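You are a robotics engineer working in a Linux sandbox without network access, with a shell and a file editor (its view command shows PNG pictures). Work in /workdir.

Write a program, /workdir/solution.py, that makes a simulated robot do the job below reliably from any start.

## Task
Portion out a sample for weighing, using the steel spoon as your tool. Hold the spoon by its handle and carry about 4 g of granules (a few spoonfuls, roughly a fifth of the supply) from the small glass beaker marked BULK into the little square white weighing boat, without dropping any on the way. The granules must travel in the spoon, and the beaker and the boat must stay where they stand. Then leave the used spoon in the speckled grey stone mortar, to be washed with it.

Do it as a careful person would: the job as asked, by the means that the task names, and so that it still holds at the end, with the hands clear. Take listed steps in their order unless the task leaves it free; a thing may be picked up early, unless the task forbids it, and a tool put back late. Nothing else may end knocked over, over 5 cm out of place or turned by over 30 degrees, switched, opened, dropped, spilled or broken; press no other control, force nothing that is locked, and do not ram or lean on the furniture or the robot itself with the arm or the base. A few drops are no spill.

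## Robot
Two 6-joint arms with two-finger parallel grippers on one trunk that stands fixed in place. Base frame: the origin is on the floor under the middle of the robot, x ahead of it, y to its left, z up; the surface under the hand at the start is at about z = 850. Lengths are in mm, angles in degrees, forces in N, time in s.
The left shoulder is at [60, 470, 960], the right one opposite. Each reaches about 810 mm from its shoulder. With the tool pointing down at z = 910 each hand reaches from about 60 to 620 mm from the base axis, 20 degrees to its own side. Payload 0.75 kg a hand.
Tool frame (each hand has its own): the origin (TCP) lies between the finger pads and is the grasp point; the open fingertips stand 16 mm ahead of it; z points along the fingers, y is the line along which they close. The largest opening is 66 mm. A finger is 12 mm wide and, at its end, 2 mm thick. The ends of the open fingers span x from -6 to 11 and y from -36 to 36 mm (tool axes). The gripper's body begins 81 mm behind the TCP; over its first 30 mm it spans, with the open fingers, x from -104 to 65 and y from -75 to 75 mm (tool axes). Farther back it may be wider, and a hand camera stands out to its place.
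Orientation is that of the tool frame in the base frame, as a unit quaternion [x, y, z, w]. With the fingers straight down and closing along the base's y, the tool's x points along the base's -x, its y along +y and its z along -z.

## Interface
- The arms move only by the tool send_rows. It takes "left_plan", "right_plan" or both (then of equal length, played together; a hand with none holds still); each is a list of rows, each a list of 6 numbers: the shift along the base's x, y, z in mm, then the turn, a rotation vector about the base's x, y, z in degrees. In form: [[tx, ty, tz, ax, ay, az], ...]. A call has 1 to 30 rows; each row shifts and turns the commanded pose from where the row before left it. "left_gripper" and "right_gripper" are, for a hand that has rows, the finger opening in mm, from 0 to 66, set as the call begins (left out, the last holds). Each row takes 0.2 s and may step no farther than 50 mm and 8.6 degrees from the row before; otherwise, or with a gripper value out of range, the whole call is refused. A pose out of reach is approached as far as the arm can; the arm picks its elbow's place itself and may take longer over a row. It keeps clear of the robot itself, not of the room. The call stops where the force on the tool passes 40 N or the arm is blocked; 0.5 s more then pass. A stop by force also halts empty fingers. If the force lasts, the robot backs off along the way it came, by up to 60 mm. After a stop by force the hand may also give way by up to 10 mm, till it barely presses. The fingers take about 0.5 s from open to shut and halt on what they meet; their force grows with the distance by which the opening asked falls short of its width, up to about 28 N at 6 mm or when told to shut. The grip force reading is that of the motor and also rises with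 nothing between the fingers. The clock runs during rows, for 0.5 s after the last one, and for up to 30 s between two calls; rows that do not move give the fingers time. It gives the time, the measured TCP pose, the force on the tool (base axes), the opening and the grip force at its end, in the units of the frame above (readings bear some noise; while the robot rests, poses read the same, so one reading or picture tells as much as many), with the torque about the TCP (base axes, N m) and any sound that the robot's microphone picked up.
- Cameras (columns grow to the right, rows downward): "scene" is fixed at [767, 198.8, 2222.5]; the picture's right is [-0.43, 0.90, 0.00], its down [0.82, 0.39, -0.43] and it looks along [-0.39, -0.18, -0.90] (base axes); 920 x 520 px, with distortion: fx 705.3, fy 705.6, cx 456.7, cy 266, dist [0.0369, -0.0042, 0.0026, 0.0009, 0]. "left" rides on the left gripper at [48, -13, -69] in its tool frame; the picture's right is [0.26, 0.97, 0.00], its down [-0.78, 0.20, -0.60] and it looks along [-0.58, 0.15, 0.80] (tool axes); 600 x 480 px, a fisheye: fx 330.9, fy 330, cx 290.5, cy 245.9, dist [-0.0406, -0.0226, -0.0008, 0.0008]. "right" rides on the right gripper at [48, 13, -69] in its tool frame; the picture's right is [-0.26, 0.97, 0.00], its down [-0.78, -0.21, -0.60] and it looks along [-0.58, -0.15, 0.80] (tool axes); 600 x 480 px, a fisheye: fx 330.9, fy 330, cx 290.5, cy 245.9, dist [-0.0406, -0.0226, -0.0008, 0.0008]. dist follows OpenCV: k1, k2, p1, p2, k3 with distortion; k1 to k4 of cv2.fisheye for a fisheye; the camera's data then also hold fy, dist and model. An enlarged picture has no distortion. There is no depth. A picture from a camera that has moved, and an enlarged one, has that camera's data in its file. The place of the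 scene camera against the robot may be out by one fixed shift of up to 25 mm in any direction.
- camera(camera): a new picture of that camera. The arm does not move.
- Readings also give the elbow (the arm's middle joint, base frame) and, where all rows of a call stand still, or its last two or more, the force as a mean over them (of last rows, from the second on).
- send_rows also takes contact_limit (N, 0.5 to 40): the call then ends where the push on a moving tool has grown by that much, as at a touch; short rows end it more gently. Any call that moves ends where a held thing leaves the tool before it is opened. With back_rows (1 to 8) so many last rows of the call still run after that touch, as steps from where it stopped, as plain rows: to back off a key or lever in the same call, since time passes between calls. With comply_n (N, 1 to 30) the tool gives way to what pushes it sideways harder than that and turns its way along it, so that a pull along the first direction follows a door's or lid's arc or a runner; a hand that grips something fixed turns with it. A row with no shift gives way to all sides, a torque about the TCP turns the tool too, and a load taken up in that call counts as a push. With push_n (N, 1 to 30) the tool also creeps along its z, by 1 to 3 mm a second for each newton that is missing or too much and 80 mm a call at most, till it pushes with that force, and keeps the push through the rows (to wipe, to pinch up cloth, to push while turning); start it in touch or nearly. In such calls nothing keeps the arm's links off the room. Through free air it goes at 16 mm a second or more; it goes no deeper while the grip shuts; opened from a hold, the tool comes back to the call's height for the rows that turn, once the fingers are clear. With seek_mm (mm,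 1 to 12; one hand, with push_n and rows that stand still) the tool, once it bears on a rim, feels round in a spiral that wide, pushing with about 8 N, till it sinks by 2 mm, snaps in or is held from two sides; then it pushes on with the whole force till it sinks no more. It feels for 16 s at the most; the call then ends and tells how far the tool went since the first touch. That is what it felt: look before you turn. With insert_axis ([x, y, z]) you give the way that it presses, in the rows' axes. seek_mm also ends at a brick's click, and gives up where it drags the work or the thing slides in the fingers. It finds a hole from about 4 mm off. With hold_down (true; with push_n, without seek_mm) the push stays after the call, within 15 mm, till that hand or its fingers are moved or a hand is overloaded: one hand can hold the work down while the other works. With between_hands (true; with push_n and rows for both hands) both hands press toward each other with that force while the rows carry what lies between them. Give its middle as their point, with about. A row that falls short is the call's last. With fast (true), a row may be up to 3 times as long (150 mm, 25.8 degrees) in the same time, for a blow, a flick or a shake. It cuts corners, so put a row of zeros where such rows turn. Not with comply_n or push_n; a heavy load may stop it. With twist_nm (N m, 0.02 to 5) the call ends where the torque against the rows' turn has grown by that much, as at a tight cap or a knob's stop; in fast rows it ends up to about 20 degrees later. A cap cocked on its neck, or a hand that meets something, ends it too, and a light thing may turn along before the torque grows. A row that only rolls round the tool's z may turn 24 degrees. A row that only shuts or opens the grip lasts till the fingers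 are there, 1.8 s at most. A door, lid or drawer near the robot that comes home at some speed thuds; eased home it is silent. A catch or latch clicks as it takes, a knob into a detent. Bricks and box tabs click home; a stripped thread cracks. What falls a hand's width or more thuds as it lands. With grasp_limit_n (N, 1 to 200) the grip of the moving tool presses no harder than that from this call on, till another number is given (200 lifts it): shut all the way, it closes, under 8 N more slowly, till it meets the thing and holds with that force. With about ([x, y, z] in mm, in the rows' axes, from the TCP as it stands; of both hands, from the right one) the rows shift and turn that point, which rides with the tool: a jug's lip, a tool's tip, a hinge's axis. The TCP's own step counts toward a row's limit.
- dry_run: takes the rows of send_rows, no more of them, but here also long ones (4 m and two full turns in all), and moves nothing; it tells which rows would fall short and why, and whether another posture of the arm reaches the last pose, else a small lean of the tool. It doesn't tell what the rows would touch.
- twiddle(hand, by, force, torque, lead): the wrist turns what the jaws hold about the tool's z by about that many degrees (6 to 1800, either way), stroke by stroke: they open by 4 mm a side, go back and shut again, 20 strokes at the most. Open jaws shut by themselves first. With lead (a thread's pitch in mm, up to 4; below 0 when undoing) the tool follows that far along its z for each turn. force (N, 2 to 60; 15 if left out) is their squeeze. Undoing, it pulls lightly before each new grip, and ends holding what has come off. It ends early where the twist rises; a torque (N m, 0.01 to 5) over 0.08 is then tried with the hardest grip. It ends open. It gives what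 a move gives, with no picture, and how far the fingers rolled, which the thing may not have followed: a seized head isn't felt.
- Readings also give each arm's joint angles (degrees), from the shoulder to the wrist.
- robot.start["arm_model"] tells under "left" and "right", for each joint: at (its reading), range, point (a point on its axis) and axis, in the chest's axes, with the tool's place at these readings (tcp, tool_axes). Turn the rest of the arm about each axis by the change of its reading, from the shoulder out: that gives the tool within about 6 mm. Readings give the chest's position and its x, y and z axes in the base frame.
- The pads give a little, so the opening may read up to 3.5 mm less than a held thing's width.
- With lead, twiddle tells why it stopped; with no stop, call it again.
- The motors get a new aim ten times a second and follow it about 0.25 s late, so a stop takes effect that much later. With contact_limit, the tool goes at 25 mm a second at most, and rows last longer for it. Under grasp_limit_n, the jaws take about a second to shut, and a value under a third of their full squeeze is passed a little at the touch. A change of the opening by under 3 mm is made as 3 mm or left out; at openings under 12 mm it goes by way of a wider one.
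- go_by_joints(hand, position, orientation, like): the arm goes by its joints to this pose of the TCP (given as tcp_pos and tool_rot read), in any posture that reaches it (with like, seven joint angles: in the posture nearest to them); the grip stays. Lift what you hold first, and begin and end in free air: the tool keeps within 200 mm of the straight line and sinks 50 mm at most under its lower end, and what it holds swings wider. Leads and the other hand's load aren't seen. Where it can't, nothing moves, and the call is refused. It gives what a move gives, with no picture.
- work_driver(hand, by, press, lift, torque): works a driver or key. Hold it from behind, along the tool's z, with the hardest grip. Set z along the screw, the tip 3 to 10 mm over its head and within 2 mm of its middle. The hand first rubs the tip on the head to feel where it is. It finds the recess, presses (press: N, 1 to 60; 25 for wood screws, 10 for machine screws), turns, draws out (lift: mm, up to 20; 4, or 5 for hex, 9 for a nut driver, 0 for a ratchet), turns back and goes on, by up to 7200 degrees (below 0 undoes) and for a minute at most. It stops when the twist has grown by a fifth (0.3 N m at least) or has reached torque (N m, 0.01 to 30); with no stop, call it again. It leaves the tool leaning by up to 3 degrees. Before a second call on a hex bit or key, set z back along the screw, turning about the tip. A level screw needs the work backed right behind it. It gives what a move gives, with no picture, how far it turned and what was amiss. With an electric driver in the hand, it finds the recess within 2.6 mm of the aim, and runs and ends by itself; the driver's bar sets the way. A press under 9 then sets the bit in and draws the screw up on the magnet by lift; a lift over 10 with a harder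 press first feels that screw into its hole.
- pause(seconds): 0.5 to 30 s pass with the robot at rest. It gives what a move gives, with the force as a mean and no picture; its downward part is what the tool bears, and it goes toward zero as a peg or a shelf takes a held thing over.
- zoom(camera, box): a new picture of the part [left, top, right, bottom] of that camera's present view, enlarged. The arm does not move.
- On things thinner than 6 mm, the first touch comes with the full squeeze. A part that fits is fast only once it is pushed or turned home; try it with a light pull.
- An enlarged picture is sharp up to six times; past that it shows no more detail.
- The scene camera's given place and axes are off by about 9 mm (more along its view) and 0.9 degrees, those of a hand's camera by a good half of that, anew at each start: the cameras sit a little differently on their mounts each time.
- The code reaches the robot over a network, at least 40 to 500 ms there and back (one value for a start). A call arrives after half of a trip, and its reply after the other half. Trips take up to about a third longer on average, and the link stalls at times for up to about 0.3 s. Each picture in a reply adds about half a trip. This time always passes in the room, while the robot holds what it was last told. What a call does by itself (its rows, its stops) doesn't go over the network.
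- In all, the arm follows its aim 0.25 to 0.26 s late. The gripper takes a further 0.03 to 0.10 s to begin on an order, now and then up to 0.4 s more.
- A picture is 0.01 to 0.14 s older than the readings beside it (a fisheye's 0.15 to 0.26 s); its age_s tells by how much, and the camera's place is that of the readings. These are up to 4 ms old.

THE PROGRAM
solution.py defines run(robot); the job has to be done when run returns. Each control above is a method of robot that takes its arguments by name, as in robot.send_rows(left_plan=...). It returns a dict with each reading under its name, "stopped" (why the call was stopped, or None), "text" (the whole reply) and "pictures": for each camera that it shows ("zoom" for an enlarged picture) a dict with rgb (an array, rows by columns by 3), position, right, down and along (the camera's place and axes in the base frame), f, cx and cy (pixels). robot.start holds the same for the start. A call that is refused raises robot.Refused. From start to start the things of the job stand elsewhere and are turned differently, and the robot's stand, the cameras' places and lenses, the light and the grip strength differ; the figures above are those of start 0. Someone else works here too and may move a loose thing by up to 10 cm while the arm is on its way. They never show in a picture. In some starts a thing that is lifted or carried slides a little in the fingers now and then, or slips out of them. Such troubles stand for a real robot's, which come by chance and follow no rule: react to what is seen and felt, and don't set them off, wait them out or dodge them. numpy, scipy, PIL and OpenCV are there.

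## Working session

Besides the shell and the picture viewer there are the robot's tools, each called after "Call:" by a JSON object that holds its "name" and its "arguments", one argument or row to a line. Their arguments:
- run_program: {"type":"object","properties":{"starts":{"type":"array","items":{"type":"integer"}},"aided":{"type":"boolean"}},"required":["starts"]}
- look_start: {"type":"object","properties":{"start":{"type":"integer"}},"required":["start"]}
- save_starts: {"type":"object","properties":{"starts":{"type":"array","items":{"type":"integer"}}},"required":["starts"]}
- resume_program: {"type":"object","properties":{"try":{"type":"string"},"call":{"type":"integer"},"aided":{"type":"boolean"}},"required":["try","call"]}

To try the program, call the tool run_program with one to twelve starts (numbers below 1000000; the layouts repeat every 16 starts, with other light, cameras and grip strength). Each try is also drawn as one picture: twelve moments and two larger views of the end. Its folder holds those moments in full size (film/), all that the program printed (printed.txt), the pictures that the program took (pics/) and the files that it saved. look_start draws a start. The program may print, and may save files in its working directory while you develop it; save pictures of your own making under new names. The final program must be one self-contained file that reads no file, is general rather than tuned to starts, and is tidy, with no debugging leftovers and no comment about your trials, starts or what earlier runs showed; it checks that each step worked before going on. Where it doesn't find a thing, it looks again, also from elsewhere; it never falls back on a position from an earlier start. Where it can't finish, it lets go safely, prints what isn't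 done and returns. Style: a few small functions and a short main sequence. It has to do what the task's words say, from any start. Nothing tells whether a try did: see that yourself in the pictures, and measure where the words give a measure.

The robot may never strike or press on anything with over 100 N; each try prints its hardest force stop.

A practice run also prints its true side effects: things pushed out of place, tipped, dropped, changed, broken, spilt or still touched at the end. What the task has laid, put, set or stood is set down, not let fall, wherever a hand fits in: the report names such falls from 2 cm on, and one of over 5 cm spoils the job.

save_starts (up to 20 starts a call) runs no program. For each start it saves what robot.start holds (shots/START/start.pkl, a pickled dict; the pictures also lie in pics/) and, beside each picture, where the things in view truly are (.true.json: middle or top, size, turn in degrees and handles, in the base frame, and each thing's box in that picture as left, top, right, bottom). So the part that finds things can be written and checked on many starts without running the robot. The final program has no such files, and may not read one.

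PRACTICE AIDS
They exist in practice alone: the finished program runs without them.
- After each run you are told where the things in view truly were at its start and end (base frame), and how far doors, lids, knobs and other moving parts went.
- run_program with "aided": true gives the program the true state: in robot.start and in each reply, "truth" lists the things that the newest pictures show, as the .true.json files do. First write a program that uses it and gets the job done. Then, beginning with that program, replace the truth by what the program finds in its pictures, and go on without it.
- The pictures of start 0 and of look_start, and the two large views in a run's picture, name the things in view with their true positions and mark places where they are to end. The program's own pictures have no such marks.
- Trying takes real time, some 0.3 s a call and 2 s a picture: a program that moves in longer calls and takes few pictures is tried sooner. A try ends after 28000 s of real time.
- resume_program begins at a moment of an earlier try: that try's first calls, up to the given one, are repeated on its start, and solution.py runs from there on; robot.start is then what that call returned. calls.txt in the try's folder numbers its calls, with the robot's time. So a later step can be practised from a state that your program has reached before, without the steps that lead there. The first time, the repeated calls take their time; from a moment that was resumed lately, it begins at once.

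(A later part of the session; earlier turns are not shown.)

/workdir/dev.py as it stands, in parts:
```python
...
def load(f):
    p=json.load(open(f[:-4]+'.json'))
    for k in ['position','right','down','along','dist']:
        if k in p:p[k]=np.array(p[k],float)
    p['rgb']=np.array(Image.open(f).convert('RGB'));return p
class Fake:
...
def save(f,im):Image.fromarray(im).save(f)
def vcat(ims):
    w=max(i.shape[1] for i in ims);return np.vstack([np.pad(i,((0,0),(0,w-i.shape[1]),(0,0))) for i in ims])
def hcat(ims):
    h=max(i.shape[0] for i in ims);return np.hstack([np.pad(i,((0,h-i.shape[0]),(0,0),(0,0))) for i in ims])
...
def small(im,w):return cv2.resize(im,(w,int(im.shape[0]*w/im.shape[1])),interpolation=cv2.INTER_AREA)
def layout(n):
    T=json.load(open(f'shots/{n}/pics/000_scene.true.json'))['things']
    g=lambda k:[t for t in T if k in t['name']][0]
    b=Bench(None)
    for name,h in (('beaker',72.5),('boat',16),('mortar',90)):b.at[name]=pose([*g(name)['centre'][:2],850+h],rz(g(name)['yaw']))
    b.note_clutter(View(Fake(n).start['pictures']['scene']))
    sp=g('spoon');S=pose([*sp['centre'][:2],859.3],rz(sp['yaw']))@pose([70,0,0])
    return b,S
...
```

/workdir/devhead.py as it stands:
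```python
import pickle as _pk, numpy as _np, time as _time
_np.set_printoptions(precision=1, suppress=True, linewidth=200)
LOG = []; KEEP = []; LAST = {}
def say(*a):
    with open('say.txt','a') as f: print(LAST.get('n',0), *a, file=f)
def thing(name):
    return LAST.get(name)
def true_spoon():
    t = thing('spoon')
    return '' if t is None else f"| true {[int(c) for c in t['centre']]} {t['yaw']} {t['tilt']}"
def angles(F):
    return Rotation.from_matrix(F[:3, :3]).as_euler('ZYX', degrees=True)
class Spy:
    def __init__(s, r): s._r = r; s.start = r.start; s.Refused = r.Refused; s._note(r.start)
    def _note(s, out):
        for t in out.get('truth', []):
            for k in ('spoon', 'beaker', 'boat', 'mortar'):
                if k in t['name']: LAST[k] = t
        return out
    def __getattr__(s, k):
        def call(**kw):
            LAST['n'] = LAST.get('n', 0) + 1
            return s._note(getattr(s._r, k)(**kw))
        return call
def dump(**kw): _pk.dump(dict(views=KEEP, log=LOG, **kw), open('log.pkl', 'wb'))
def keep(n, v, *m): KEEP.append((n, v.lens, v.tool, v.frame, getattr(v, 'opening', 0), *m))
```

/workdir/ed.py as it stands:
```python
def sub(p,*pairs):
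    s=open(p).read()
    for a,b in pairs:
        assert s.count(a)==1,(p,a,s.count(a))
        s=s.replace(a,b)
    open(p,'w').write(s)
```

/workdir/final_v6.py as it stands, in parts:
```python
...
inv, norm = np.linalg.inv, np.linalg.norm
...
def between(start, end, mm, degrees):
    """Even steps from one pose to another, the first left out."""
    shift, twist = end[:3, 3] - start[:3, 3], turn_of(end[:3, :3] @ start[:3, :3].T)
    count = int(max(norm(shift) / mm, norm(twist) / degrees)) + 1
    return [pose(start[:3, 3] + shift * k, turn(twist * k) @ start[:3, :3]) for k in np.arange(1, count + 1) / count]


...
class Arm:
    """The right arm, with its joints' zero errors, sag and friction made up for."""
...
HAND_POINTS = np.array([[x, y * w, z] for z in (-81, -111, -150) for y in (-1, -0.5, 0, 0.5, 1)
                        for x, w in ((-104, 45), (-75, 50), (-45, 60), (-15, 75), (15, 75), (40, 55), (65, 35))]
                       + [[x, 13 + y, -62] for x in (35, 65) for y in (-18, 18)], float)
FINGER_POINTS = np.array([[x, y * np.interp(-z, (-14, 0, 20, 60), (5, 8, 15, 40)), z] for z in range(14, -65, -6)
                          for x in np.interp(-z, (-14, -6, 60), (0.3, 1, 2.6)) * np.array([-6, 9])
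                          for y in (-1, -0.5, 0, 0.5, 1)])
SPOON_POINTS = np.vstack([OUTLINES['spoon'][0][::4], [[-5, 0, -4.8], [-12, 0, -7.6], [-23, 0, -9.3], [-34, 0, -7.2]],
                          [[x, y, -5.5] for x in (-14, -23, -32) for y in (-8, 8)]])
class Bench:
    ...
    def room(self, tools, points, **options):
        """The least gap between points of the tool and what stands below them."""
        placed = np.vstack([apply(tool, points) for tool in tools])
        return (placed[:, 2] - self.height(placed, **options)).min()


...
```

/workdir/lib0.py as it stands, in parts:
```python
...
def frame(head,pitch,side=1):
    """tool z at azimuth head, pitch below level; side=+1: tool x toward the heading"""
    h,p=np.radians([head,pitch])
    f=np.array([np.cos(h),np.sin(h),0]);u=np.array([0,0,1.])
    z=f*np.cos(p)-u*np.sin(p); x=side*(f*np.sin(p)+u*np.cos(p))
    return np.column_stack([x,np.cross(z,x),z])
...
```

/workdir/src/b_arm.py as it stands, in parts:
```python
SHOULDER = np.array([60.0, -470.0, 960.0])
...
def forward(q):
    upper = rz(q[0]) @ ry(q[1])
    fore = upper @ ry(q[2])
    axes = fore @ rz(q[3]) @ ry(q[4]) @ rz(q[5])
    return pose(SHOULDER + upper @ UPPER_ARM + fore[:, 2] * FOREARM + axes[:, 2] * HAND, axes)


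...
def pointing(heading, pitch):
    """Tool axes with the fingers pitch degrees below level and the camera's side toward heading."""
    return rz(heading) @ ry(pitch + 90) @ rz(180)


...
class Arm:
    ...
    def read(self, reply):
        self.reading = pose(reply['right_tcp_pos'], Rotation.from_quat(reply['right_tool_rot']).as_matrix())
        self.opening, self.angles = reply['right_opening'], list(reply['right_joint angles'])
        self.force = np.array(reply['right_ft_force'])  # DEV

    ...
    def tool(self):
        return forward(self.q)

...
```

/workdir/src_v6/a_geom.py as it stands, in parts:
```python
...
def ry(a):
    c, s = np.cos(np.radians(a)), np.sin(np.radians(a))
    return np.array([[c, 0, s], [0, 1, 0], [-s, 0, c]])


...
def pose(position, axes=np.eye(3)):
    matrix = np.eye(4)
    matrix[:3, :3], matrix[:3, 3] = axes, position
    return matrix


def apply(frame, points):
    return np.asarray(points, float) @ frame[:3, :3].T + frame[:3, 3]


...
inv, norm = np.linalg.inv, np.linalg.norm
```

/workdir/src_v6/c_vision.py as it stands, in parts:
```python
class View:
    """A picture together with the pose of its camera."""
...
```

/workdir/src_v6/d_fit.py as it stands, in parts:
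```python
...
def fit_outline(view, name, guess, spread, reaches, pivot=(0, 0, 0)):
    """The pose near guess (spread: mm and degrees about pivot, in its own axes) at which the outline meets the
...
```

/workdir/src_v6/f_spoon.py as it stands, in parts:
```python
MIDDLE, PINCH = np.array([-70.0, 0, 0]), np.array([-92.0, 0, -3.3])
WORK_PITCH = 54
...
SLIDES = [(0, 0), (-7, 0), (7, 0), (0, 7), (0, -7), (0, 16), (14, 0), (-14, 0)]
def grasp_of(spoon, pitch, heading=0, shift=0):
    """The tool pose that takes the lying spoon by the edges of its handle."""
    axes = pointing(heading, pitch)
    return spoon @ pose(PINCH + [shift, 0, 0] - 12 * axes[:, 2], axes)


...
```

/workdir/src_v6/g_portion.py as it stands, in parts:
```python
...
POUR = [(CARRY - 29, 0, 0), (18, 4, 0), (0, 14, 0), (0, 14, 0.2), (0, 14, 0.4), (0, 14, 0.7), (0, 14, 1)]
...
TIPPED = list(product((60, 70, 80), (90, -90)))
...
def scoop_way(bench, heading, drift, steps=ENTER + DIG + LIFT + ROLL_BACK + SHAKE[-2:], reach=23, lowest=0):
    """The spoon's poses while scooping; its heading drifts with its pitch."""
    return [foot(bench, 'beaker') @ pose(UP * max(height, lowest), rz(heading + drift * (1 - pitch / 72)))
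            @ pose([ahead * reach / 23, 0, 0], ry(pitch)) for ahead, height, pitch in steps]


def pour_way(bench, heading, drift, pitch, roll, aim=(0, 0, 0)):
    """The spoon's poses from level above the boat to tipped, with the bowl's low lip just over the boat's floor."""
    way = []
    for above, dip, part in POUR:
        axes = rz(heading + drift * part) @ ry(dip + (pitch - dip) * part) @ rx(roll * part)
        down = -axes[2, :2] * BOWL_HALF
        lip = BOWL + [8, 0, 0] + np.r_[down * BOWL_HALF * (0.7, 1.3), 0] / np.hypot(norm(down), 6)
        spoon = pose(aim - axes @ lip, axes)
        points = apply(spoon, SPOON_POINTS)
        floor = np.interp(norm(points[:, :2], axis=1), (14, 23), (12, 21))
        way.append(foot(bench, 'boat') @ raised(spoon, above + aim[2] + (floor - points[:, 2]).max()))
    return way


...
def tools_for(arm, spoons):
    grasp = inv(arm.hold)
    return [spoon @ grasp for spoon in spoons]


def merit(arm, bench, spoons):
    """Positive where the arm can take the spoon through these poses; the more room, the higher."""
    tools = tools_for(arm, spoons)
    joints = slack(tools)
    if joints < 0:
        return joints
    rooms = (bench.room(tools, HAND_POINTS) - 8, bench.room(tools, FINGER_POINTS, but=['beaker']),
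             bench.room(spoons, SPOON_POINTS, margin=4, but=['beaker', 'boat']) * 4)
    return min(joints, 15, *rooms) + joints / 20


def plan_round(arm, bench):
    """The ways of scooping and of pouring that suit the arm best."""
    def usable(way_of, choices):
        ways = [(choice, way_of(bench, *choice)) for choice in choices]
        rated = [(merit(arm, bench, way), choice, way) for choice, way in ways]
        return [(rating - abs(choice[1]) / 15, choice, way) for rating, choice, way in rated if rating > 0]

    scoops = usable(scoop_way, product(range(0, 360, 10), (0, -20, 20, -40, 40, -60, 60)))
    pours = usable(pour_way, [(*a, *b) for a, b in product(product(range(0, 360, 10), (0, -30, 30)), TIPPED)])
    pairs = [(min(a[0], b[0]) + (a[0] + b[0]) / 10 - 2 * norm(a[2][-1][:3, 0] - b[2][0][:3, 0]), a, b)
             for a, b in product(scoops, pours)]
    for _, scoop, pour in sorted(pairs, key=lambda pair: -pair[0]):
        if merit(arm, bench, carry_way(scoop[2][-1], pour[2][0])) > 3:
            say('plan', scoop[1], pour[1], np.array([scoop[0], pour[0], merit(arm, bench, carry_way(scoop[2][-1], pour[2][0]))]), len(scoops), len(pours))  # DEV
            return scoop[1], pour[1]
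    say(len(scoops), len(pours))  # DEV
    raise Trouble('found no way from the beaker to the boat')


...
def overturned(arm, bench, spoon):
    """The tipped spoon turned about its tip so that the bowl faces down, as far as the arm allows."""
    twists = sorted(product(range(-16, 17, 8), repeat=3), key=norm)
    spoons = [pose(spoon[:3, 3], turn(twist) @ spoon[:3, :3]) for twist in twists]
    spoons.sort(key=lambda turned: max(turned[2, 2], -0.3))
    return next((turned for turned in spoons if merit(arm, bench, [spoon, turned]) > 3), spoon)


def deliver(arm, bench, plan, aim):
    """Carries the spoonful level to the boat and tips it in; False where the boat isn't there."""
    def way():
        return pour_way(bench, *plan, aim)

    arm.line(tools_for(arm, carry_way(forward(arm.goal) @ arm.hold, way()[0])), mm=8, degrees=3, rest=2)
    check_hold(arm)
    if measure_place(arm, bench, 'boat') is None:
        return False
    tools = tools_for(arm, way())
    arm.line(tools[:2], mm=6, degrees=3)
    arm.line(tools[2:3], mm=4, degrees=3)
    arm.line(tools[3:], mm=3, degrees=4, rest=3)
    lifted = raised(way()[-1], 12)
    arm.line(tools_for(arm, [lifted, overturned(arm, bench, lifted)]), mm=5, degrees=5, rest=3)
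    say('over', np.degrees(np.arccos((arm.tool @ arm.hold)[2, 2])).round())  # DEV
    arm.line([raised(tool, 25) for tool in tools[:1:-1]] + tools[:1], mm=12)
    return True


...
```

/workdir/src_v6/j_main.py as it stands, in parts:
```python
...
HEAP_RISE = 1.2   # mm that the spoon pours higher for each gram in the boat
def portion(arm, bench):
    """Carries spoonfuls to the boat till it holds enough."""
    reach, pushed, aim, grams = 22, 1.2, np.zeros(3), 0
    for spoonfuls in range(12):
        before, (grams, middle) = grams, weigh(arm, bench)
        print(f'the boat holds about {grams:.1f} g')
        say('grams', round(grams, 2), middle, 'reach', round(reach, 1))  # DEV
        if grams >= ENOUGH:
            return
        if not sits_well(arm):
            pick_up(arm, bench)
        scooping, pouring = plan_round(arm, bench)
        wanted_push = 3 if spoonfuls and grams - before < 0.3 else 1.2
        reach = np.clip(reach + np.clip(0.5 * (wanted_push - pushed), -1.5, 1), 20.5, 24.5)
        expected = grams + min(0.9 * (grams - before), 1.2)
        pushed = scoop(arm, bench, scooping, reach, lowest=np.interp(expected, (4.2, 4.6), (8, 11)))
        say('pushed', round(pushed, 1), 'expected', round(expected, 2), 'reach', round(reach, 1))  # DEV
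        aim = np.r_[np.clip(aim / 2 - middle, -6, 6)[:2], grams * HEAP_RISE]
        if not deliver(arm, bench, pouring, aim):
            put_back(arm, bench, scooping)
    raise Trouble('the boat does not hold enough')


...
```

Call:
{"name": "resume_program", "arguments": {
  "try": "087_start251",
  "call": 135,
  "aided": true
}}

```text
start 251: the program ran to its end; ended at 284 s after 6 calls; force stops 0; side effects: scoop is still touched; picture: runs/089_start251/film.png
truly, at the start (base frame, mm): sampling spoon middle [365.0, -379.0, 857.0], turned -18.0 degrees; beaker middle [358.0, -254.0, 886.0], turned 171.0 degrees; weighing boat middle [333.0, -99.0, 858.0], turned -135.0 degrees; mortar middle [464.0, 145.0, 895.0], turned -178.0 degrees; blister pouch middle [629.0, 520.0, 854.0], turned -96.0 degrees; bench towel middle [421.0, 698.0, 851.0], its own corners [[300.0, 849.0, 852.0], [309.0, 551.0, 852.0], [532.0, 552.0, 851.0], [524.0, 848.0, 851.0]], 100% lying open; blister pouch middle [629.0, 630.0, 854.0], turned -91.0 degrees; granulate jar cap middle [598.0, -500.0, 927.0], turned -96.0 degrees; granulate jar middle [598.0, -500.0, 891.0], turned -96.0 degrees; blister pouch middle [629.0, 740.0, 854.0], turned -86.0 degrees
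truly, at the end (base frame, mm): sampling spoon middle [348.0, -119.0, 928.0], turned 69.0 degrees; beaker middle [356.0, -254.0, 886.0], turned 173.0 degrees; weighing boat middle [338.0, -104.0, 858.0], turned -132.0 degrees; mortar middle [464.0, 145.0, 895.0], turned -178.0 degrees; prep bench fourth drawer middle [494.0, -260.0, 692.0], slid to 0.0 (shut 0.0, open 380.0); funnel middle [778.0, -88.0, 912.0], turned -90.0 degrees
truly, parts that move: prep bench fourth drawer slides from 0 (shut) to 380 (open) mm: 0 at the start, 0 to 0 on the way, 0 at the end
[('sampling spoon', [349.0, -119.0, 929.0], 69.0, 94), ('weighing boat', [338.0, -104.0, 858.0], -132.0, 0)]
```

```bash
cd /workdir && cat > t28.py <<'E'
exec(open('dev.py').read())
Z=[f'runs/087_start251/pics/{n}_zoom.png' for n in (159,160)]+[z for n in sys.argv[1:] for z in sorted(glob.glob(f'runs/{n}_*/pics/*zoom.png'))[-2:]];print(Z)
I=[small(load(z)['rgb'],480) for z in Z]
save('v/a.png',hcat([vcat(I[i:i+2]) for i in range(0,len(I),2)]))
E
python t28.py 088 089
```

```text
['runs/087_start251/pics/159_zoom.png', 'runs/087_start251/pics/160_zoom.png', 'runs/088_start251/pics/165_zoom.png', 'runs/088_start251/pics/170_zoom.png', 'runs/089_start251/pics/167_zoom.png', 'runs/089_start251/pics/171_zoom.png']
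```

View /workdir/v/a.png

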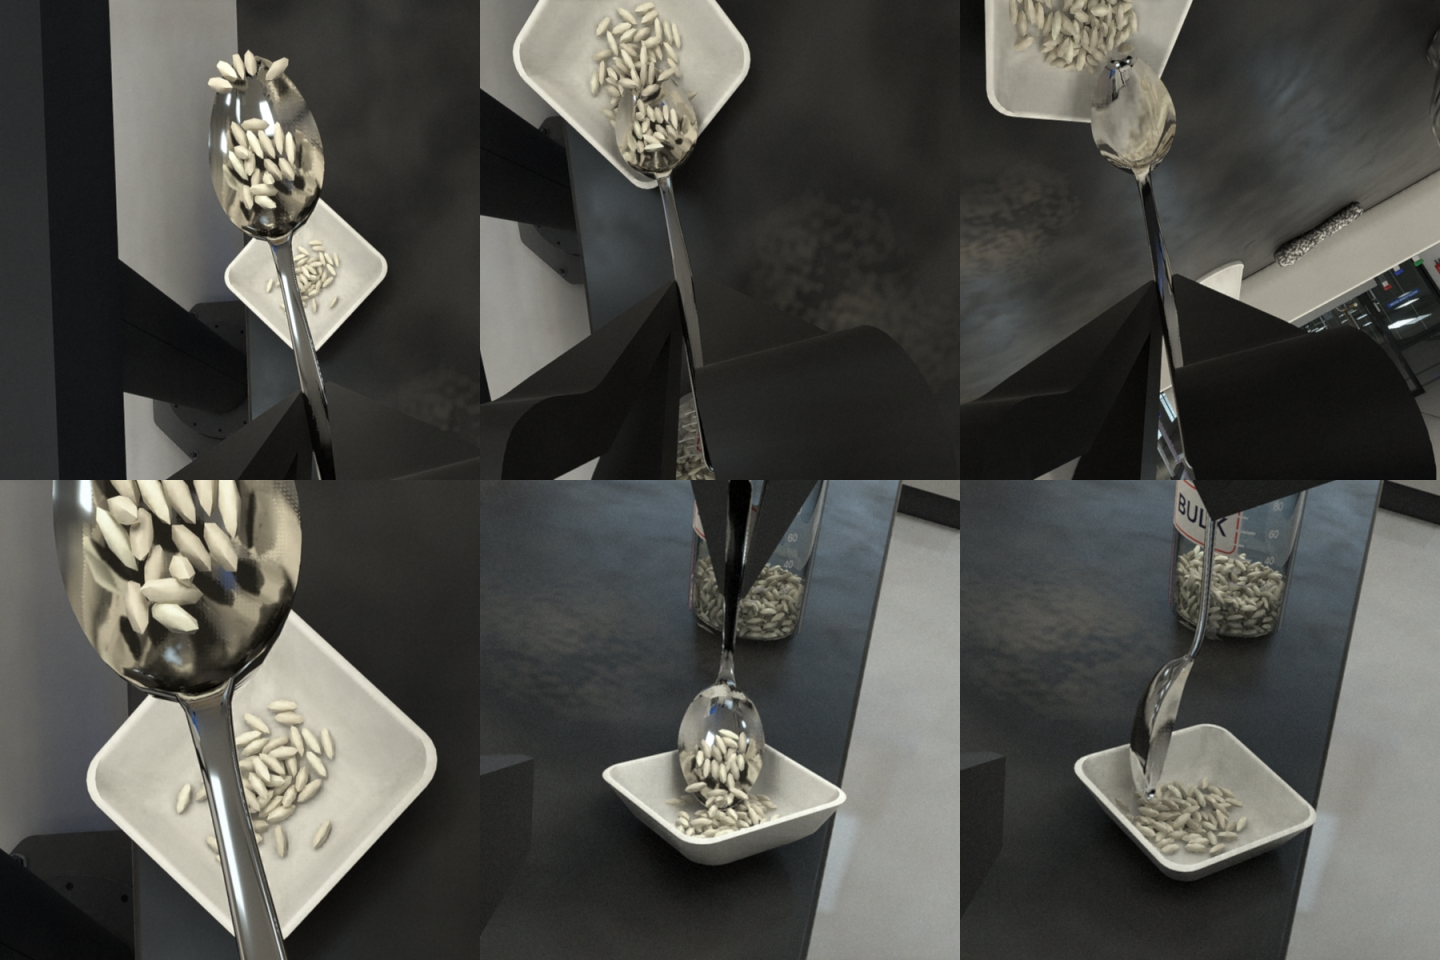

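```bash
cd /workdir && cat > t37.py <<'E'
exec(open('dev.py').read())
S=load('runs/087_start251/pics/000_right.png')
nominal=inv(grasp_of(np.eye(4),WORK_PITCH))
r=np.array([[-.26,.97,0],[-.78,-.21,-.6],[-.58,-.15,.8]]).T;u,_,vt=np.linalg.svd(r);mount=pose([48,13,-69],u@vt)
ims=[]
def hold(f,start=None,show=False):
    v=View(load(f));v.tool=v.frame@inv(mount);v.opening=6
    held=v.tool@(nominal if start is None else start)
    g=[held@pose(PINCH+[s,y,z],ry(d))@pose(-PINCH) for s,d in SLIDES for y in ((0,) if start is not None else (-4,0,4)) for z in ((0,) if start is not None else (-4,0,4))]
    sp,sh=max((fit_outline(v,'spoon',x,[5,1,.6,10,4,2] if start is not None else [5,4,4,10,4,2],(5,3,1.5,.8),PINCH) for x in g),key=share_of)
    h=inv(v.tool)@sp
    print(f[5:],round(sh,2),'pinch',apply(h,PINCH),'tip',h[:3,3],'rel',angles(pose([0,0,0],pointing(0,WORK_PITCH))@h),'world',angles(sp),sp[:3,3],'tool',v.tool[:3,3])
    return h
h=hold('runs/087_start251/pics/102_zoom.png')
for n in ('085','102','123','140','159','175','195','210'):hold(f'runs/087_start251/pics/{n}_zoom.png',h)
hold('runs/088_start251/pics/165_zoom.png',h);hold('runs/089_start251/pics/167_zoom.png',h)
E
python t37.py; ls runs/087_start251/pics | grep zoom.png | cut -c1-3 | tr '\n' ' '
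```

```text
087_start251/pics/102_zoom.png 0.87 pinch [-0.91 -4.14 16.71] tip [76.35 -2.96 66.76] rel [-0.63 -1.02  2.72] world [135.61  10.03   2.55] [346.78 -20.81 932.85] tool [419.17 -86.01 961.18]
087_start251/pics/085_zoom.png 0.81 pinch [-0.48 -4.15 17.01] tip [76.68 -2.9  67.2 ] rel [-0.68 -0.91  2.69] world [120.34  -1.65  -0.02] [321.53 -85.27 952.01] tool [ 375.95 -171.15  960.16]
087_start251/pics/102_zoom.png 0.86 pinch [-0.9  -4.13 16.67] tip [76.32 -2.95 66.77] rel [-0.64 -0.97  2.58] world [135.6   10.08   2.41] [346.8  -20.81 932.83] tool [419.17 -86.01 961.18]
087_start251/pics/123_zoom.png 0.72 pinch [-0.72 -4.08 16.75] tip [76.18 -2.61 67.34] rel [-0.81 -0.61  3.03] world [90.53 -1.04  0.36] [334.93 -80.89 954.16] tool [ 339.39 -182.09  963.26]
087_start251/pics/140_zoom.png 0.89 pinch [-0.96 -4.07 16.75] tip [75.95 -2.52 67.32] rel [-0.87 -0.63  2.63] world [120.72  10.38   2.44] [365.96 -24.69 933.24] tool [ 419.09 -106.22  962.17]
087_start251/pics/159_zoom.png 0.69 pinch [-0.87 -4.05 16.58] tip [75.7  -2.5  67.67] rel [-0.86 -0.24  2.82] world [100.67  -0.97  -0.61] [330.13 -84.38 952.78] tool [ 352.18 -183.11  961.96]
087_start251/pics/175_zoom.png 0.86 pinch [-1.99 -3.94 16.17] tip [64.57 -3.77 79.77] rel [0.12 9.74 6.36] world [121.26  20.85   6.57] [369.36 -29.65 917.38] tool [ 420.24 -106.57  962.56]
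087_start251/pics/195_zoom.png 0.73 pinch [-2.12 -4.1  16.23] tip [64.47 -3.6  79.79] rel [-0.08  9.71  6.39] world [130.62  -1.64   0.65] [321.32 -92.91 957.77] tool [ 390.07 -168.81  964.75]
087_start251/pics/210_zoom.png 0.85 pinch [-1.77 -3.92 16.49] tip [64.94 -3.61 79.93] rel [0.02 9.61 6.11] world [76.37  9.94  6.31] [278.8  -62.74 931.63] tool [ 258.88 -160.16  958.7 ]
088_start251/pics/165_zoom.png 0.58 pinch [ 0.04 -3.86 17.86] tip [60.33 -5.64 87.41] rel [ 1.47 15.11  9.24] world [102.38  27.61   7.22] [332.08 -98.62 852.72] tool [ 354.14 -186.16  908.95]
089_start251/pics/167_zoom.png 0.69 pinch [-1.66 -3.86 16.18] tip [65.93 -3.99 78.68] rel [0.36 8.8  7.69] world [ 73.81  73.69 -99.18] [ 361.45 -105.55  858.04] tool [ 344.03 -129.9   956.31]
029 031 034 036 042 046 061 065 066 071 083 085 087 097 099 101 102 105 106 110 121 123 124 134 136 139 140 142 143 146 157 159 160 169 172 174 175 177 178 182 193 195 196 205 207 209 210 213 227 
```

```bash
cd /workdir && python - <<'E'
from ed import sub
sub('src/g_portion.py',
('''def merit(arm, bench, spoons):
    """Positive where the arm can take the spoon through these poses; the more room, the higher."""''',
'''def merit(arm, bench, spoons, inside=()):
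    """Positive where the arm can take the spoon through these poses, clear of all but the vessel that it works in.
    The more room, the higher."""'''),
('''bench.room(tools, FINGER_POINTS, but=['beaker']),
             bench.room(spoons, SPOON_POINTS, margin=4, but=['beaker', 'boat']) * 4)''',
'''bench.room(tools, FINGER_POINTS, margin=18, but=inside),
             bench.room(spoons, SPOON_POINTS, margin=18, but=inside) * 4)'''),
("def usable(way_of, choices):","def usable(way_of, vessel, choices):"),
("rated = [(merit(arm, bench, way), choice","rated = [(merit(arm, bench, way, [vessel]), choice"),
("usable(scoop_way, product(","usable(scoop_way, 'beaker', product("),
("""    pours = usable(pour_way, [(*a, *b) for a, b in product(product(range(0, 360, 10), (0, -30, 30)), TIPPED)])
""","""    pours = usable(pour_way, 'boat', [(*a, *b) for a, b in product(product(range(0, 360, 10), (0, -30, 30)), TIPPED)])
"""),
("if merit(arm, bench, [spoon, turned]) > 3)","if merit(arm, bench, [spoon, turned], ['boat']) > 3)"))
E
cat > t38.py <<'E'
exec(open('dev.py').read())
from multiprocessing import Pool
import re
OLD={};exec(open('/workdir/final_v6.py').read(),OLD)
LAST=[]
say=lambda *a:LAST.append(a)
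def gap(arm,b,pour):
    way=pour_way(b,*pour);way=[s for a,c in zip(way,way[1:]) for s in between(a,c,5,5)]
    P=np.vstack([apply(s,SPOON_POINTS) for s in way]+[apply(t,np.vstack([FINGER_POINTS,HAND_POINTS])) for t in tools_for(arm,way)])
    r=norm(P[:,:2]-b.at['beaker'][:2,3],axis=1)-28;return np.hypot(np.maximum(r,0),np.maximum(P[:,2]-922.5,0)).min()
def one(k):
    b,S=layout(k%16);arm=Arm(Fake(0));arm.hold=inv(grasp_of(np.eye(4),WORK_PITCH))
    if k>=16:
        g=np.random.default_rng(k);x0=min(b.at[n][0,3] for n in b.at)
        while True:
            P={n:b.at[n][:2,3]+g.uniform(-60,60,2) for n in b.at}
            if norm(P['beaker']-P['boat'])>95 and norm(P['boat']-P['mortar'])>125 and all(235<p[0]<500 for p in P.values()):break
        for n in P:b.at[n][:2,3]=P[n]
    out=[]
    for f in (OLD['plan_round'],plan_round):
        try:s,p=f(arm,b);out.append((s,p,round(gap(arm,b,p)),round(merit(arm,b,pour_way(b,*p),['boat']),1),round(merit(arm,b,scoop_way(b,*s),['beaker']),1)))
        except Exception as e:out.append(str(e))
    return k,b.at['beaker'][:2,3].round(),b.at['boat'][:2,3].round(),out
with Pool(8) as p:R=p.map(one,range(int(sys.argv[1])))
for k,a,c,o in R:
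    if k<16 or isinstance(o[0],str) or isinstance(o[1],str) or o[1][3]<6 or o[1][2]<15:print(k,a,c,o[0],'same' if o[0]==o[1] else o[1])
for i in (0,1):
    G=np.array([o[i][2] for *_,o in R if not isinstance(o[i],str)]);print(len(G),(G<=0).sum(),(G<9).sum(),G.min())
E
nproc; time python t38.py 160
```

```text
2
0 [ 429. -215.] [374. -35.] ((90, 0), (80, 0, 80, -90), 21, np.float64(15.8), np.float64(15.8)) same
1 [406. -67.] [291.  24.] ((130, 0), (120, 0, 80, -90), 11, np.float64(-2.4), np.float64(15.8)) ((130, 0), (110, 0, 80, -90), 24, np.float64(16.5), np.float64(15.8))
2 [ 244. -156.] [387.  -2.] ((110, 0), (110, 0, 80, -90), 59, np.float64(16.0), np.float64(16.1)) same
3 [294. -87.] [404.  27.] ((120, 0), (110, 0, 80, -90), 28, np.float64(16.0), np.float64(16.0)) same
4 [ 398. -120.] [431.  67.] ((150, -40), (110, 0, 70, -90), 30, np.float64(12.5), np.float64(16.8)) same
5 [ 455. -244.] [ 342. -161.] ((90, 0), (90, 0, 80, -90), 62, np.float64(16.3), np.float64(15.9)) same
6 [ 430. -141.] [341. -57.] ((110, 0), (110, 0, 80, -90), 7, np.float64(-35.6), np.float64(15.9)) ((120, 0), (100, 0, 80, -90), 25, np.float64(16.6), np.float64(16.2))
7 [ 393. -137.] [242. -46.] ((130, 0), (120, 0, 80, -90), 29, np.float64(16.1), np.float64(16.2)) same
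8 [447. -77.] [321.  52.] ((150, -40), (100, 0, 80, -90), 35, np.float64(16.6), np.float64(8.1)) same
9 [440. -68.] [284. -41.] ((150, -40), (110, 0, 80, -90), 73, np.float64(16.4), np.float64(7.1)) same
10 [320. -94.] [420. -50.] ((120, 0), (80, 0, 80, -90), 25, np.float64(16.1), np.float64(16.0)) same
11 [ 358. -254.] [333. -99.] ((140, -20), (120, -30, 80, -90), 16, np.float64(8.4), np.float64(16.6)) ((140, -20), (130, -30, 80, -90), 28, np.float64(16.1), np.float64(16.6))
12 [ 331. -251.] [379. -38.] ((110, 0), (110, 0, 80, -90), 43, np.float64(15.9), np.float64(16.6)) same
13 [ 385. -235.] [348.  -4.] ((130, 0), (130, -30, 80, -90), 45, np.float64(16.4), np.float64(16.0)) same
14 [251. -85.] [361. -31.] ((130, -20), (110, -30, 80, -90), 26, np.float64(16.6), np.float64(16.2)) same
15 [ 365. -127.] [481.  36.] ((110, 0), (100, 0, 70, -90), 42, np.float64(15.8), np.float64(15.9)) same
40 [475. -54.] [374.  -1.] found no way from the beaker to the boat same
41 [494. -36.] [239.  -2.] found no way from the beaker to the boat same
57 [462. -72.] [325. -60.] found no way from the beaker to the boat same
60 [ 310. -308.] [326.  21.] ((110, 0), (110, 0, 80, -90), 82, np.float64(16.3), np.float64(-314.7)) found no way from the beaker to the boat
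76 [ 310. -278.] [356. -98.] ((110, 0), (110, 0, 80, -90), 36, np.float64(15.8), np.float64(-303.1)) found no way from the beaker to the boat
89 [449. -36.] [312. -99.] found no way from the beaker to the boat same
104 [488. -54.] [287.   7.] found no way from the beaker to the boat same
105 [457.  -9.] [236. -40.] found no way from the beaker to the boat same
116 [359. -75.] [486. 121.] found no way from the beaker to the boat same
118 [482. -88.] [314. -91.] found no way from the beaker to the boat same
137 [483. -95.] [275. -26.] found no way from the beaker to the boat same
153 [492. -63.] [237.   2.] found no way from the beaker to the boat same
156 [ 288. -310.] [331. -89.] found no way from the beaker to the boat same
149 6 15 0
147 0 0 17
real	3m20.338s
user	6m34.646s
sys	0m0.508s
```

```bash
cd /workdir && cat > t39.py <<'E'
exec(open('dev.py').read())
rows=[]
for r in sorted(glob.glob('runs/072_*')+glob.glob('runs/059_*')+glob.glob('runs/052_*')+glob.glob('runs/046_*')):
    if not os.path.exists(r+'/log.pkl'):continue
    L=pickle.load(open(r+'/log.pkl','rb'))['log'];seq=[]
    for e in L:
        z=forward(e['goal'])[2,3]
        if e['touching'] and z<885 and (not seq or z<seq[-1][0]-.5) and 'f' in e:seq.append((z,e['miss'][2],e['f'][2],norm(e['f']),norm(forward(e['goal'])[:2,3]-SHOULDER[:2])))
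        else:
            if len(seq)>=3:rows.append((r[5:],np.array(seq)))
            seq=[]
rows.sort(key=lambda x:x[1][0,4])
for n,s in rows:print(n,int(s[0,4]),'miss',s[:,1].round(1),'fz',s[:,2].round().astype(int))
E
python t39.py | awk 'NR<=22 || NR%4==0'
```

```text
052_start103 233 miss [0.9 0.7 0.4 0.7 1.6] fz [ 9  8  8 12 14]
072_start151 236 miss [-0.8 -1.1  0.2  0.7  1.7] fz [ 8  8 -4 11 16]
059_start141 254 miss [-0.3 -0.2  0.5  1.4] fz [ 8  9 14 16]
072_start157 255 miss [ 0.4 -0.4  0.5  1.4] fz [ 8  8  6 20]
052_start7 262 miss [-0.7 -0.2  0.6  1.3] fz [ 7  7  7 13]
052_start7 287 miss [0.4 1.7 2. ] fz [5 6 7]
052_start103 290 miss [ 0.5  0.7 -0.1  0.9  1.8] fz [ 7  8  7 10 15]
072_start151 291 miss [0.3 0.1 0.2 1.  2. ] fz [ 6  7  8 11 12]
072_start151 291 miss [0.9 0.9 1.3] fz [7 6 7]
052_start103 291 miss [-0.3  0.1  0.3  1.1] fz [ 6  7  8 11]
052_start7 292 miss [1.  1.  0.5 1.2] fz [7 6 7 7]
046_start131 293 miss [-0.3 -0.5  0.3  1.2] fz [ 6  7  9 13]
059_start147 294 miss [-0.8 -0.6  0.2  1.2] fz [ 6  7  9 12]
072_start157 327 miss [-1.2  0.6  1.5] fz [ 7  8 11]
059_start141 327 miss [-0.7  0.4  1.4] fz [ 6 10 13]
072_start157 328 miss [0.5 0.8 1.  1.6] fz [7 7 6 9]
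059_start141 328 miss [-0.1 -0.2  0.4  1.5] fz [ 7  6 10 12]
052_start38 329 miss [ 0.5 -0.5 -0.1  0.9  1.9] fz [6 6 6 7 9]
059_start144 332 miss [-0.4  0.8  1.7] fz [ 7 11 13]
052_start16 332 miss [-0.3  0.6  1.6] fz [6 6 9]
072_start146 337 miss [-0.1  0.9  1.9] fz [ 5  9 11]
072_start149 338 miss [-0.5  0.   0.3  1.1] fz [ 7  8 10 14]
059_start140 366 miss [0.8 0.6 1.2] fz [ 6  4 -4]
046_start129 371 miss [-0.6 -1.1 -0.2  1.   1.9] fz [ 7  5  2 12 15]
059_start142 376 miss [-0.2 -1.  -0.7  0.5  0.1  1.   2. ] fz [ 4  5 -3 -2 10 11 15]
059_start142 384 miss [-0.9 -0.4 -0.2  0.6  1.6] fz [ 5  5  5  6 12]
072_start161 389 miss [-0.5 -0.3  0.2  0.7  1.6] fz [6 5 5 7 9]
046_start127 397 miss [-0.7 -0.2  0.9  1.   1.9] fz [6 2 1 4 4]
072_start148 403 miss [0.4 0.7 0.5 1.6] fz [ 5  4 10  6]
072_start150 407 miss [-0.1 -0.4 -0.1  0.   0.6  1.6] fz [5 5 5 5 6 9]
072_start153 435 miss [ 0.  -0.9  0.   1.1] fz [ 6  3 -1 -1]
046_start137 436 miss [-0.6 -0.4  0.2  1.2] fz [ 4  1 -1 -4]
046_start137 447 miss [ 0.1 -0.2  0.3 -0.   0.3  1.2] fz [ 7  6  0  7  9 11]
```

```bash
cd /workdir && cat > solution.py <<'E'
def run(robot):
    s=robot.start
    print(s['right_tcp_pos'],s['right_ft_force'],s['right_opening'],s['right_gripper_force'],s.get('stopped'))
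    print(s['text'][:420])
E
```

```text
(no output)
```

Call:
{"name": "resume_program", "arguments": {
  "try": "087_start263",
  "call": 72,
  "aided": true
}}

```text
start 263: the program ran to its end; ended at 114 s after 0 calls; force stops 0; side effects: none; picture: runs/090_start263/film.png
truly, at the start (base frame, mm): sampling spoon middle [278.0, -333.0, 857.0], turned -6.0 degrees; beaker middle [393.0, -137.0, 886.0], turned -102.0 degrees; weighing boat middle [242.0, -46.0, 858.0], turned -128.0 degrees; mortar middle [261.0, 124.0, 895.0], turned 8.0 degrees; granulate jar cap middle [498.0, -400.0, 927.0], turned -96.0 degrees; granulate jar middle [498.0, -400.0, 891.0], turned -96.0 degrees
truly, at the end (base frame, mm): sampling spoon middle [363.0, -409.0, 857.0], turned -41.0 degrees; beaker middle [393.0, -137.0, 886.0], turned -102.0 degrees; weighing boat middle [242.0, -46.0, 858.0], turned -128.0 degrees; mortar middle [261.0, 124.0, 895.0], turned 8.0 degrees; granulate jar middle [498.0, -400.0, 891.0], turned -96.0 degrees; granulate jar cap middle [498.0, -400.0, 927.0], turned -96.0 degrees; release card middle [468.0, -620.0, 851.0], turned -86.0 degrees; prep bench fifth drawer middle [394.0, -600.0, 692.0], slid to 0.0 (shut 0.0, open 380.0); prep bench fourth drawer middle [394.0, -160.0, 692.0], slid to 0.0 (shut 0.0, open 380.0); rubber stamp middle [618.0, -570.0, 889.0], turned -90.0 degrees; test sieve middle [678.0, -353.0, 867.0], turned -90.0 degrees; bench towel middle [321.0, 798.0, 851.0], its own corners [[200.0, 949.0, 852.0], [208.0, 651.0, 852.0], [432.0, 652.0, 851.0], [423.0, 949.0, 851.0]], 100% lying open; test sieve middle [678.0, -223.0, 867.0], turned -90.0 degrees; blister pouch middle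 [528.0, 730.0, 854.0], turned -91.0 degrees; blister pouch middle [528.0, 840.0, 854.0], turned -86.0 degrees; test sieve middle [678.0, -93.0, 867.0], turned -90.0 degrees
truly, parts that move: prep bench fourth drawer slides from 0 (shut) to 380 (open) mm: 0 at the start, 0 to 0 on the way, 0 at the end; prep bench third top drawer slides from 0 (shut) to 380 (open) mm: 0 at the start, 0 to 0 on the way, 0 at the end; prep bench fifth drawer slides from 0 (shut) to 380 (open) mm: 0 at the start, 0 to 0 on the way, 0 at the end
[341.9, -386.9, 863.9] [-1.0, 2.1, 10.2] 24.6 0.1 None
t: 113.7
left_tcp_pos: [300.9, 560.1, 1125.8]
left_tool_rot: [-0.172, 0.985, 0.0, -0.009]
left_ft_force: [0.3, 0.5, 0.2]
left_wrist_torque: [0.02, 0.01, 0.02]
left_opening: 66.0
left_gripper_force: 0.0
left_joint angles: [-20.4, -17.4, 0.0, 95.6, -0.2, 102.8, -0.6]
left_elbow: [29.2, 458.1, 1264.2]
right_tcp_pos: [341.9, -386.9, 863.9]
right_tool_rot: [0.885, -0.347, 0.301, 0.078]
right_ft_force: [-1.0, 2.1, 10.2]
ri
```

Call:
{"name": "resume_program", "arguments": {
  "try": "087_start263",
  "call": 73,
  "aided": true
}}

```text
start 263: the program ran to its end; ended at 115 s after 0 calls; force stops 0; side effects: none; picture: runs/091_start263/film.png
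truly, at the start (base frame, mm): sampling spoon middle [278.0, -333.0, 857.0], turned -6.0 degrees; beaker middle [393.0, -137.0, 886.0], turned -102.0 degrees; weighing boat middle [242.0, -46.0, 858.0], turned -128.0 degrees; mortar middle [261.0, 124.0, 895.0], turned 8.0 degrees; granulate jar cap middle [498.0, -400.0, 927.0], turned -96.0 degrees; granulate jar middle [498.0, -400.0, 891.0], turned -96.0 degrees
truly, at the end (base frame, mm): sampling spoon middle [363.0, -409.0, 857.0], turned -41.0 degrees; beaker middle [393.0, -137.0, 886.0], turned -102.0 degrees; weighing boat middle [242.0, -46.0, 858.0], turned -128.0 degrees; mortar middle [261.0, 124.0, 895.0], turned 8.0 degrees; granulate jar middle [498.0, -400.0, 891.0], turned -96.0 degrees; granulate jar cap middle [498.0, -400.0, 927.0], turned -96.0 degrees; release card middle [468.0, -620.0, 851.0], turned -86.0 degrees; prep bench fifth drawer middle [394.0, -600.0, 692.0], slid to 0.0 (shut 0.0, open 380.0); prep bench fourth drawer middle [394.0, -160.0, 692.0], slid to 0.0 (shut 0.0, open 380.0); rubber stamp middle [618.0, -570.0, 889.0], turned -90.0 degrees; test sieve middle [678.0, -353.0, 867.0], turned -90.0 degrees; blister pouch middle [528.0, 620.0, 854.0], turned -96.0 degrees; bench towel middle [321.0, 798.0, 851.0], its own corners [[200.0, 949.0, 852.0], [208.0, 651.0, 852.0], [432.0, 652.0, 851.0], [423.0, 949.0, 851.0]], 100% lying open; test sieve middle [678.0, -223.0, 867.0], turned -90.0 degrees; blister pouch middle [528.0, 730.0, 854.0], turned -91.0 degrees; test sieve middle [678.0, -93.0, 867.0], turned -90.0 degrees
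truly, parts that move: prep bench fifth drawer slides from 0 (shut) to 380 (open) mm: 0 at the start, 0 to 0 on the way, 0 at the end; prep bench fourth drawer slides from 0 (shut) to 380 (open) mm: 0 at the start, 0 to 0 on the way, 0 at the end
[342.2, -386.8, 864.0] [-11.5, -3.8, 10.1] 25.1 1.2 None
t: 114.5
left_tcp_pos: [300.9, 560.1, 1125.8]
left_tool_rot: [-0.172, 0.985, 0.0, -0.008]
left_ft_force: [0.3, 0.5, 0.2]
left_wrist_torque: [0.02, 0.01, 0.02]
left_opening: 66.0
left_gripper_force: 0.0
left_joint angles: [-20.4, -17.4, 0.0, 95.6, -0.2, 102.8, -0.6]
left_elbow: [29.2, 458.1, 1264.2]
right_tcp_pos: [342.2, -386.8, 864.0]
right_tool_rot: [0.884, -0.35, 0.3, 0.077]
right_ft_force: [-11.5, -3.8, 10.1]
rig
```

Call:
{"name": "resume_program", "arguments": {
  "try": "087_start263",
  "call": 74,
  "aided": true
}}

```text
start 263: the program ran to its end; ended at 115 s after 0 calls; force stops 1, the hardest at 40 N; side effects: none; picture: runs/092_start263/film.png
truly, at the start (base frame, mm): sampling spoon middle [278.0, -333.0, 857.0], turned -6.0 degrees; beaker middle [393.0, -137.0, 886.0], turned -102.0 degrees; weighing boat middle [242.0, -46.0, 858.0], turned -128.0 degrees; mortar middle [261.0, 124.0, 895.0], turned 8.0 degrees; granulate jar cap middle [498.0, -400.0, 927.0], turned -96.0 degrees; granulate jar middle [498.0, -400.0, 891.0], turned -96.0 degrees
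truly, at the end (base frame, mm): sampling spoon middle [364.0, -409.0, 857.0], turned -41.0 degrees; beaker middle [393.0, -137.0, 886.0], turned -102.0 degrees; weighing boat middle [242.0, -46.0, 858.0], turned -128.0 degrees; mortar middle [261.0, 124.0, 895.0], turned 8.0 degrees; granulate jar middle [498.0, -400.0, 891.0], turned -96.0 degrees; granulate jar cap middle [498.0, -400.0, 927.0], turned -96.0 degrees; release card middle [468.0, -620.0, 851.0], turned -86.0 degrees; prep bench fifth drawer middle [394.0, -600.0, 692.0], slid to 0.0 (shut 0.0, open 380.0); prep bench fourth drawer middle [394.0, -160.0, 692.0], slid to 0.0 (shut 0.0, open 380.0); rubber stamp middle [618.0, -570.0, 889.0], turned -90.0 degrees; test sieve middle [678.0, -353.0, 867.0], turned -90.0 degrees; blister pouch middle [528.0, 620.0, 854.0], turned -96.0 degrees; bench towel middle [321.0, 798.0, 851.0], its own corners [[200.0, 949.0, 852.0], [208.0, 651.0, 852.0], [432.0, 652.0, 851.0], [423.0, 949.0, 851.0]], 100% lying open; test sieve middle [678.0, -223.0, 867.0], turned -90.0 degrees; blister pouch middle [528.0, 730.0, 854.0], turned -91.0 degrees; blister pouch middle [528.0, 840.0, 854.0], turned -86.0 degrees
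truly, parts that move: prep bench fifth drawer slides from 0 (shut) to 380 (open) mm: 0 at the start, 0 to 0 on the way, 0 at the end; prep bench fourth drawer slides from 0 (shut) to 380 (open) mm: 0 at the start, 0 to 0 on the way, 0 at the end
[342.1, -387.8, 864.0] [-0.7, -1.1, 0.1] 9.7 0.1 stopped in row 2 (right hand): the force on the tool passed its limit at 40 N (the readings are from after the stop); the commanded pose is now the measured one
t: 115.3
left_tcp_pos: [300.9, 560.1, 1125.8]
left_tool_rot: [-0.172, 0.985, 0.0, -0.008]
left_ft_force: [0.2, 0.5, 0.2]
left_wrist_torque: [0.02, 0.02, 0.02]
left_opening: 66.0
left_gripper_force: 0.0
left_joint angles: [-20.4, -17.4, 0.0, 95.6, -0.2, 102.8, -0.6]
left_elbow: [29.2, 458.1, 1264.2]
right_tcp_pos: [342.1, -387.8, 864.0]
right_tool_rot: [0.883, -0.354, 0.299, 0.078]
right_ft_force: [-0.7, -1.1, 0.1]
ri
```

```bash
cd /workdir && python - <<'E'
from ed import sub
sub('src/g_portion.py',
('''bench.room(tools, FINGER_POINTS, margin=18, but=inside),
             bench.room(spoons, SPOON_POINTS, margin=18, but=inside) * 4)''',
'''bench.room(tools, FINGER_POINTS, but=inside),
             bench.room(spoons, SPOON_POINTS, but=inside) * 4)'''),
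("def pour_way(bench, heading, drift, pitch, roll, aim=(0, 0, 0)):","def pour_way(bench, heading, drift, tipped, aim):"),
('''    way = []
    for above, dip, part in POUR:''','''    way, (pitch, roll) = [], tipped
    for above, dip, part in POUR:'''),
("def plan_round(arm, bench):","def plan_round(arm, bench, aim):"),
("product(range(0, 360, 10), (0, -20, 20, -40, 40, -60, 60)))","product(range(0, 360, 10), range(-100, 61, 20)))"),
("[(*a, *b) for a, b in product(product(range(0, 360, 10), (0, -30, 30)), TIPPED)])","product(range(0, 360, 10), (0, -30, 30), TIPPED, [aim]))"),
("def deliver(arm, bench, plan, aim):","def deliver(arm, bench, plan):"),
("return pour_way(bench, *plan, aim)","return pour_way(bench, *plan)"))
sub('src/j_main.py',
("        scooping, pouring = plan_round(arm, bench)\n","        aim = np.r_[np.clip(aim / 2 - middle, -6, 6)[:2], grams * HEAP_RISE]\n        scooping, pouring = plan_round(arm, bench, aim)\n"),
("""        aim = np.r_[np.clip(aim / 2 - middle, -6, 6)[:2], grams * HEAP_RISE]
        if not deliver(arm, bench, pouring, aim):""","        if not deliver(arm, bench, pouring):"))
E
cat > t38.py <<'E'
exec(open('dev.py').read())
from multiprocessing import Pool
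say=lambda *a:None
def gap(arm,b,pour):
    way=pour_way(b,*pour);way=[s for a,c in zip(way,way[1:]) for s in between(a,c,5,5)]
    P=np.vstack([apply(s,SPOON_POINTS) for s in way]+[apply(t,np.vstack([FINGER_POINTS,HAND_POINTS])) for t in tools_for(arm,way)])
    r=norm(P[:,:2]-b.at['beaker'][:2,3],axis=1)-28;return np.hypot(np.maximum(r,0),np.maximum(P[:,2]-922.5,0)).min()
def one(k):
    b,S=layout(k%16);arm=Arm(Fake(0));arm.hold=inv(grasp_of(np.eye(4),WORK_PITCH));g=np.random.default_rng(k)
    if k>=16:
        while True:
            P={n:b.at[n][:2,3]+g.uniform(-60,60,2) for n in b.at}
            if norm(P['beaker']-P['boat'])>95 and norm(P['boat']-P['mortar'])>125 and all(235<p[0]<500 for p in P.values()):break
        for n in P:b.at[n][:2,3]=P[n]
    aim=np.r_[g.choice([-6,0,6],2),g.uniform(0,4)];t=time.process_time()
    try:s,p=plan_round(arm,b,aim);o=(s,p[:3],round(gap(arm,b,p)),round(float(merit(arm,b,pour_way(b,*p),['boat'])),1),round(float(merit(arm,b,scoop_way(b,*s),['beaker'])),1))
    except Trouble as e:
        b.clutter=None
        try:plan_round(arm,b,aim);o='clutter'
        except Trouble:o='none'
    return k,b.at['beaker'][:2,3].round(),b.at['boat'][:2,3].round(),o,round(time.process_time()-t,1)
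with Pool(2) as p:R=p.map(one,range(int(sys.argv[1])))
for k,a,c,o,t in R:
    if k<16 or isinstance(o,str) or min(o[3:])<4 or o[2]<12 or abs(o[0][1])>60:print(k,a,c,int(norm(a-SHOULDER[:2])),o,t)
G=np.array([o[2] for *_,o,t in R if not isinstance(o,str)]);print(len(G),(G<9).sum(),G.min())
E
time python t38.py 160
```

```text
0 [ 429. -215.] [374. -35.] 448 ((100, -20), (70, 30, (60, -90)), 38, 14.9, 16.1) 1.4
1 [406. -67.] [291.  24.] 531 ((130, 0), (110, 0, (80, -90)), 27, 16.5, 15.8) 1.2
2 [ 244. -156.] [387.  -2.] 363 ((110, 0), (110, 0, (80, -90)), 59, 15.9, 16.1) 1.4
3 [294. -87.] [404.  27.] 448 ((120, 0), (110, 0, (80, -90)), 28, 16.0, 16.0) 1.3
4 [ 398. -120.] [431.  67.] 486 ((320, 0), (10, 0, (70, 90)), 41, 16.0, 11.4) 1.3
5 [ 455. -244.] [ 342. -161.] 455 ((310, 0), (310, 0, (60, 90)), 100, 15.9, 16.5) 1.4
6 [ 430. -141.] [341. -57.] 495 ((120, 0), (100, 0, (80, -90)), 25, 16.6, 16.2) 1.4
7 [ 393. -137.] [242. -46.] 470 ((130, 0), (120, 0, (80, -90)), 30, 16.1, 16.2) 1.3
8 [447. -77.] [321.  52.] 551 ((150, -40), (110, 0, (80, -90)), 24, 16.4, 8.1) 1.1
9 [440. -68.] [284. -41.] 553 ((150, -40), (110, 0, (80, -90)), 70, 16.4, 7.1) 1.2
10 [320. -94.] [420. -50.] 457 ((120, 0), (80, 0, (80, -90)), 26, 16.1, 16.0) 1.4
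11 [ 358. -254.] [333. -99.] 368 ((300, 0), (310, 0, (60, 90)), 113, 15.5, 16.0) 1.4
12 [ 331. -251.] [379. -38.] 348 ((110, 0), (110, 0, (80, -90)), 44, 15.9, 16.6) 1.6
13 [ 385. -235.] [348.  -4.] 401 ((120, 0), (120, -30, (80, -90)), 19, 16.7, 16.4) 1.5
14 [251. -85.] [361. -31.] 429 ((120, 0), (90, 0, (80, -90)), 26, 16.2, 15.9) 1.3
15 [ 365. -127.] [481.  36.] 458 ((110, 0), (90, 0, (60, -90)), 36, 16.1, 15.9) 1.3
40 [475. -54.] [374.  -1.] 587 none 2.2
41 [494. -36.] [239.  -2.] 613 none 2.2
57 [462. -72.] [325. -60.] 565 none 2.2
89 [449. -36.] [312. -99.] 582 none 2.1
104 [488. -54.] [287.   7.] 596 none 2.1
105 [457.  -9.] [236. -40.] 608 none 2.1
116 [359. -75.] [486. 121.] 495 none 2.2
118 [482. -88.] [314. -91.] 569 none 2.1
132 [355. -83.] [460. 113.] 486 ((130, -40), (90, 0, (60, -90)), 38, 2.7, 16.2) 1.3
137 [483. -95.] [275. -26.] 565 none 2.0
153 [492. -63.] [237.   2.] 593 none 2.0
156 [ 288. -310.] [331. -89.] 278 clutter 2.5
149 0 18
real	1m57.800s
user	3m45.858s
sys	0m0.378s
```

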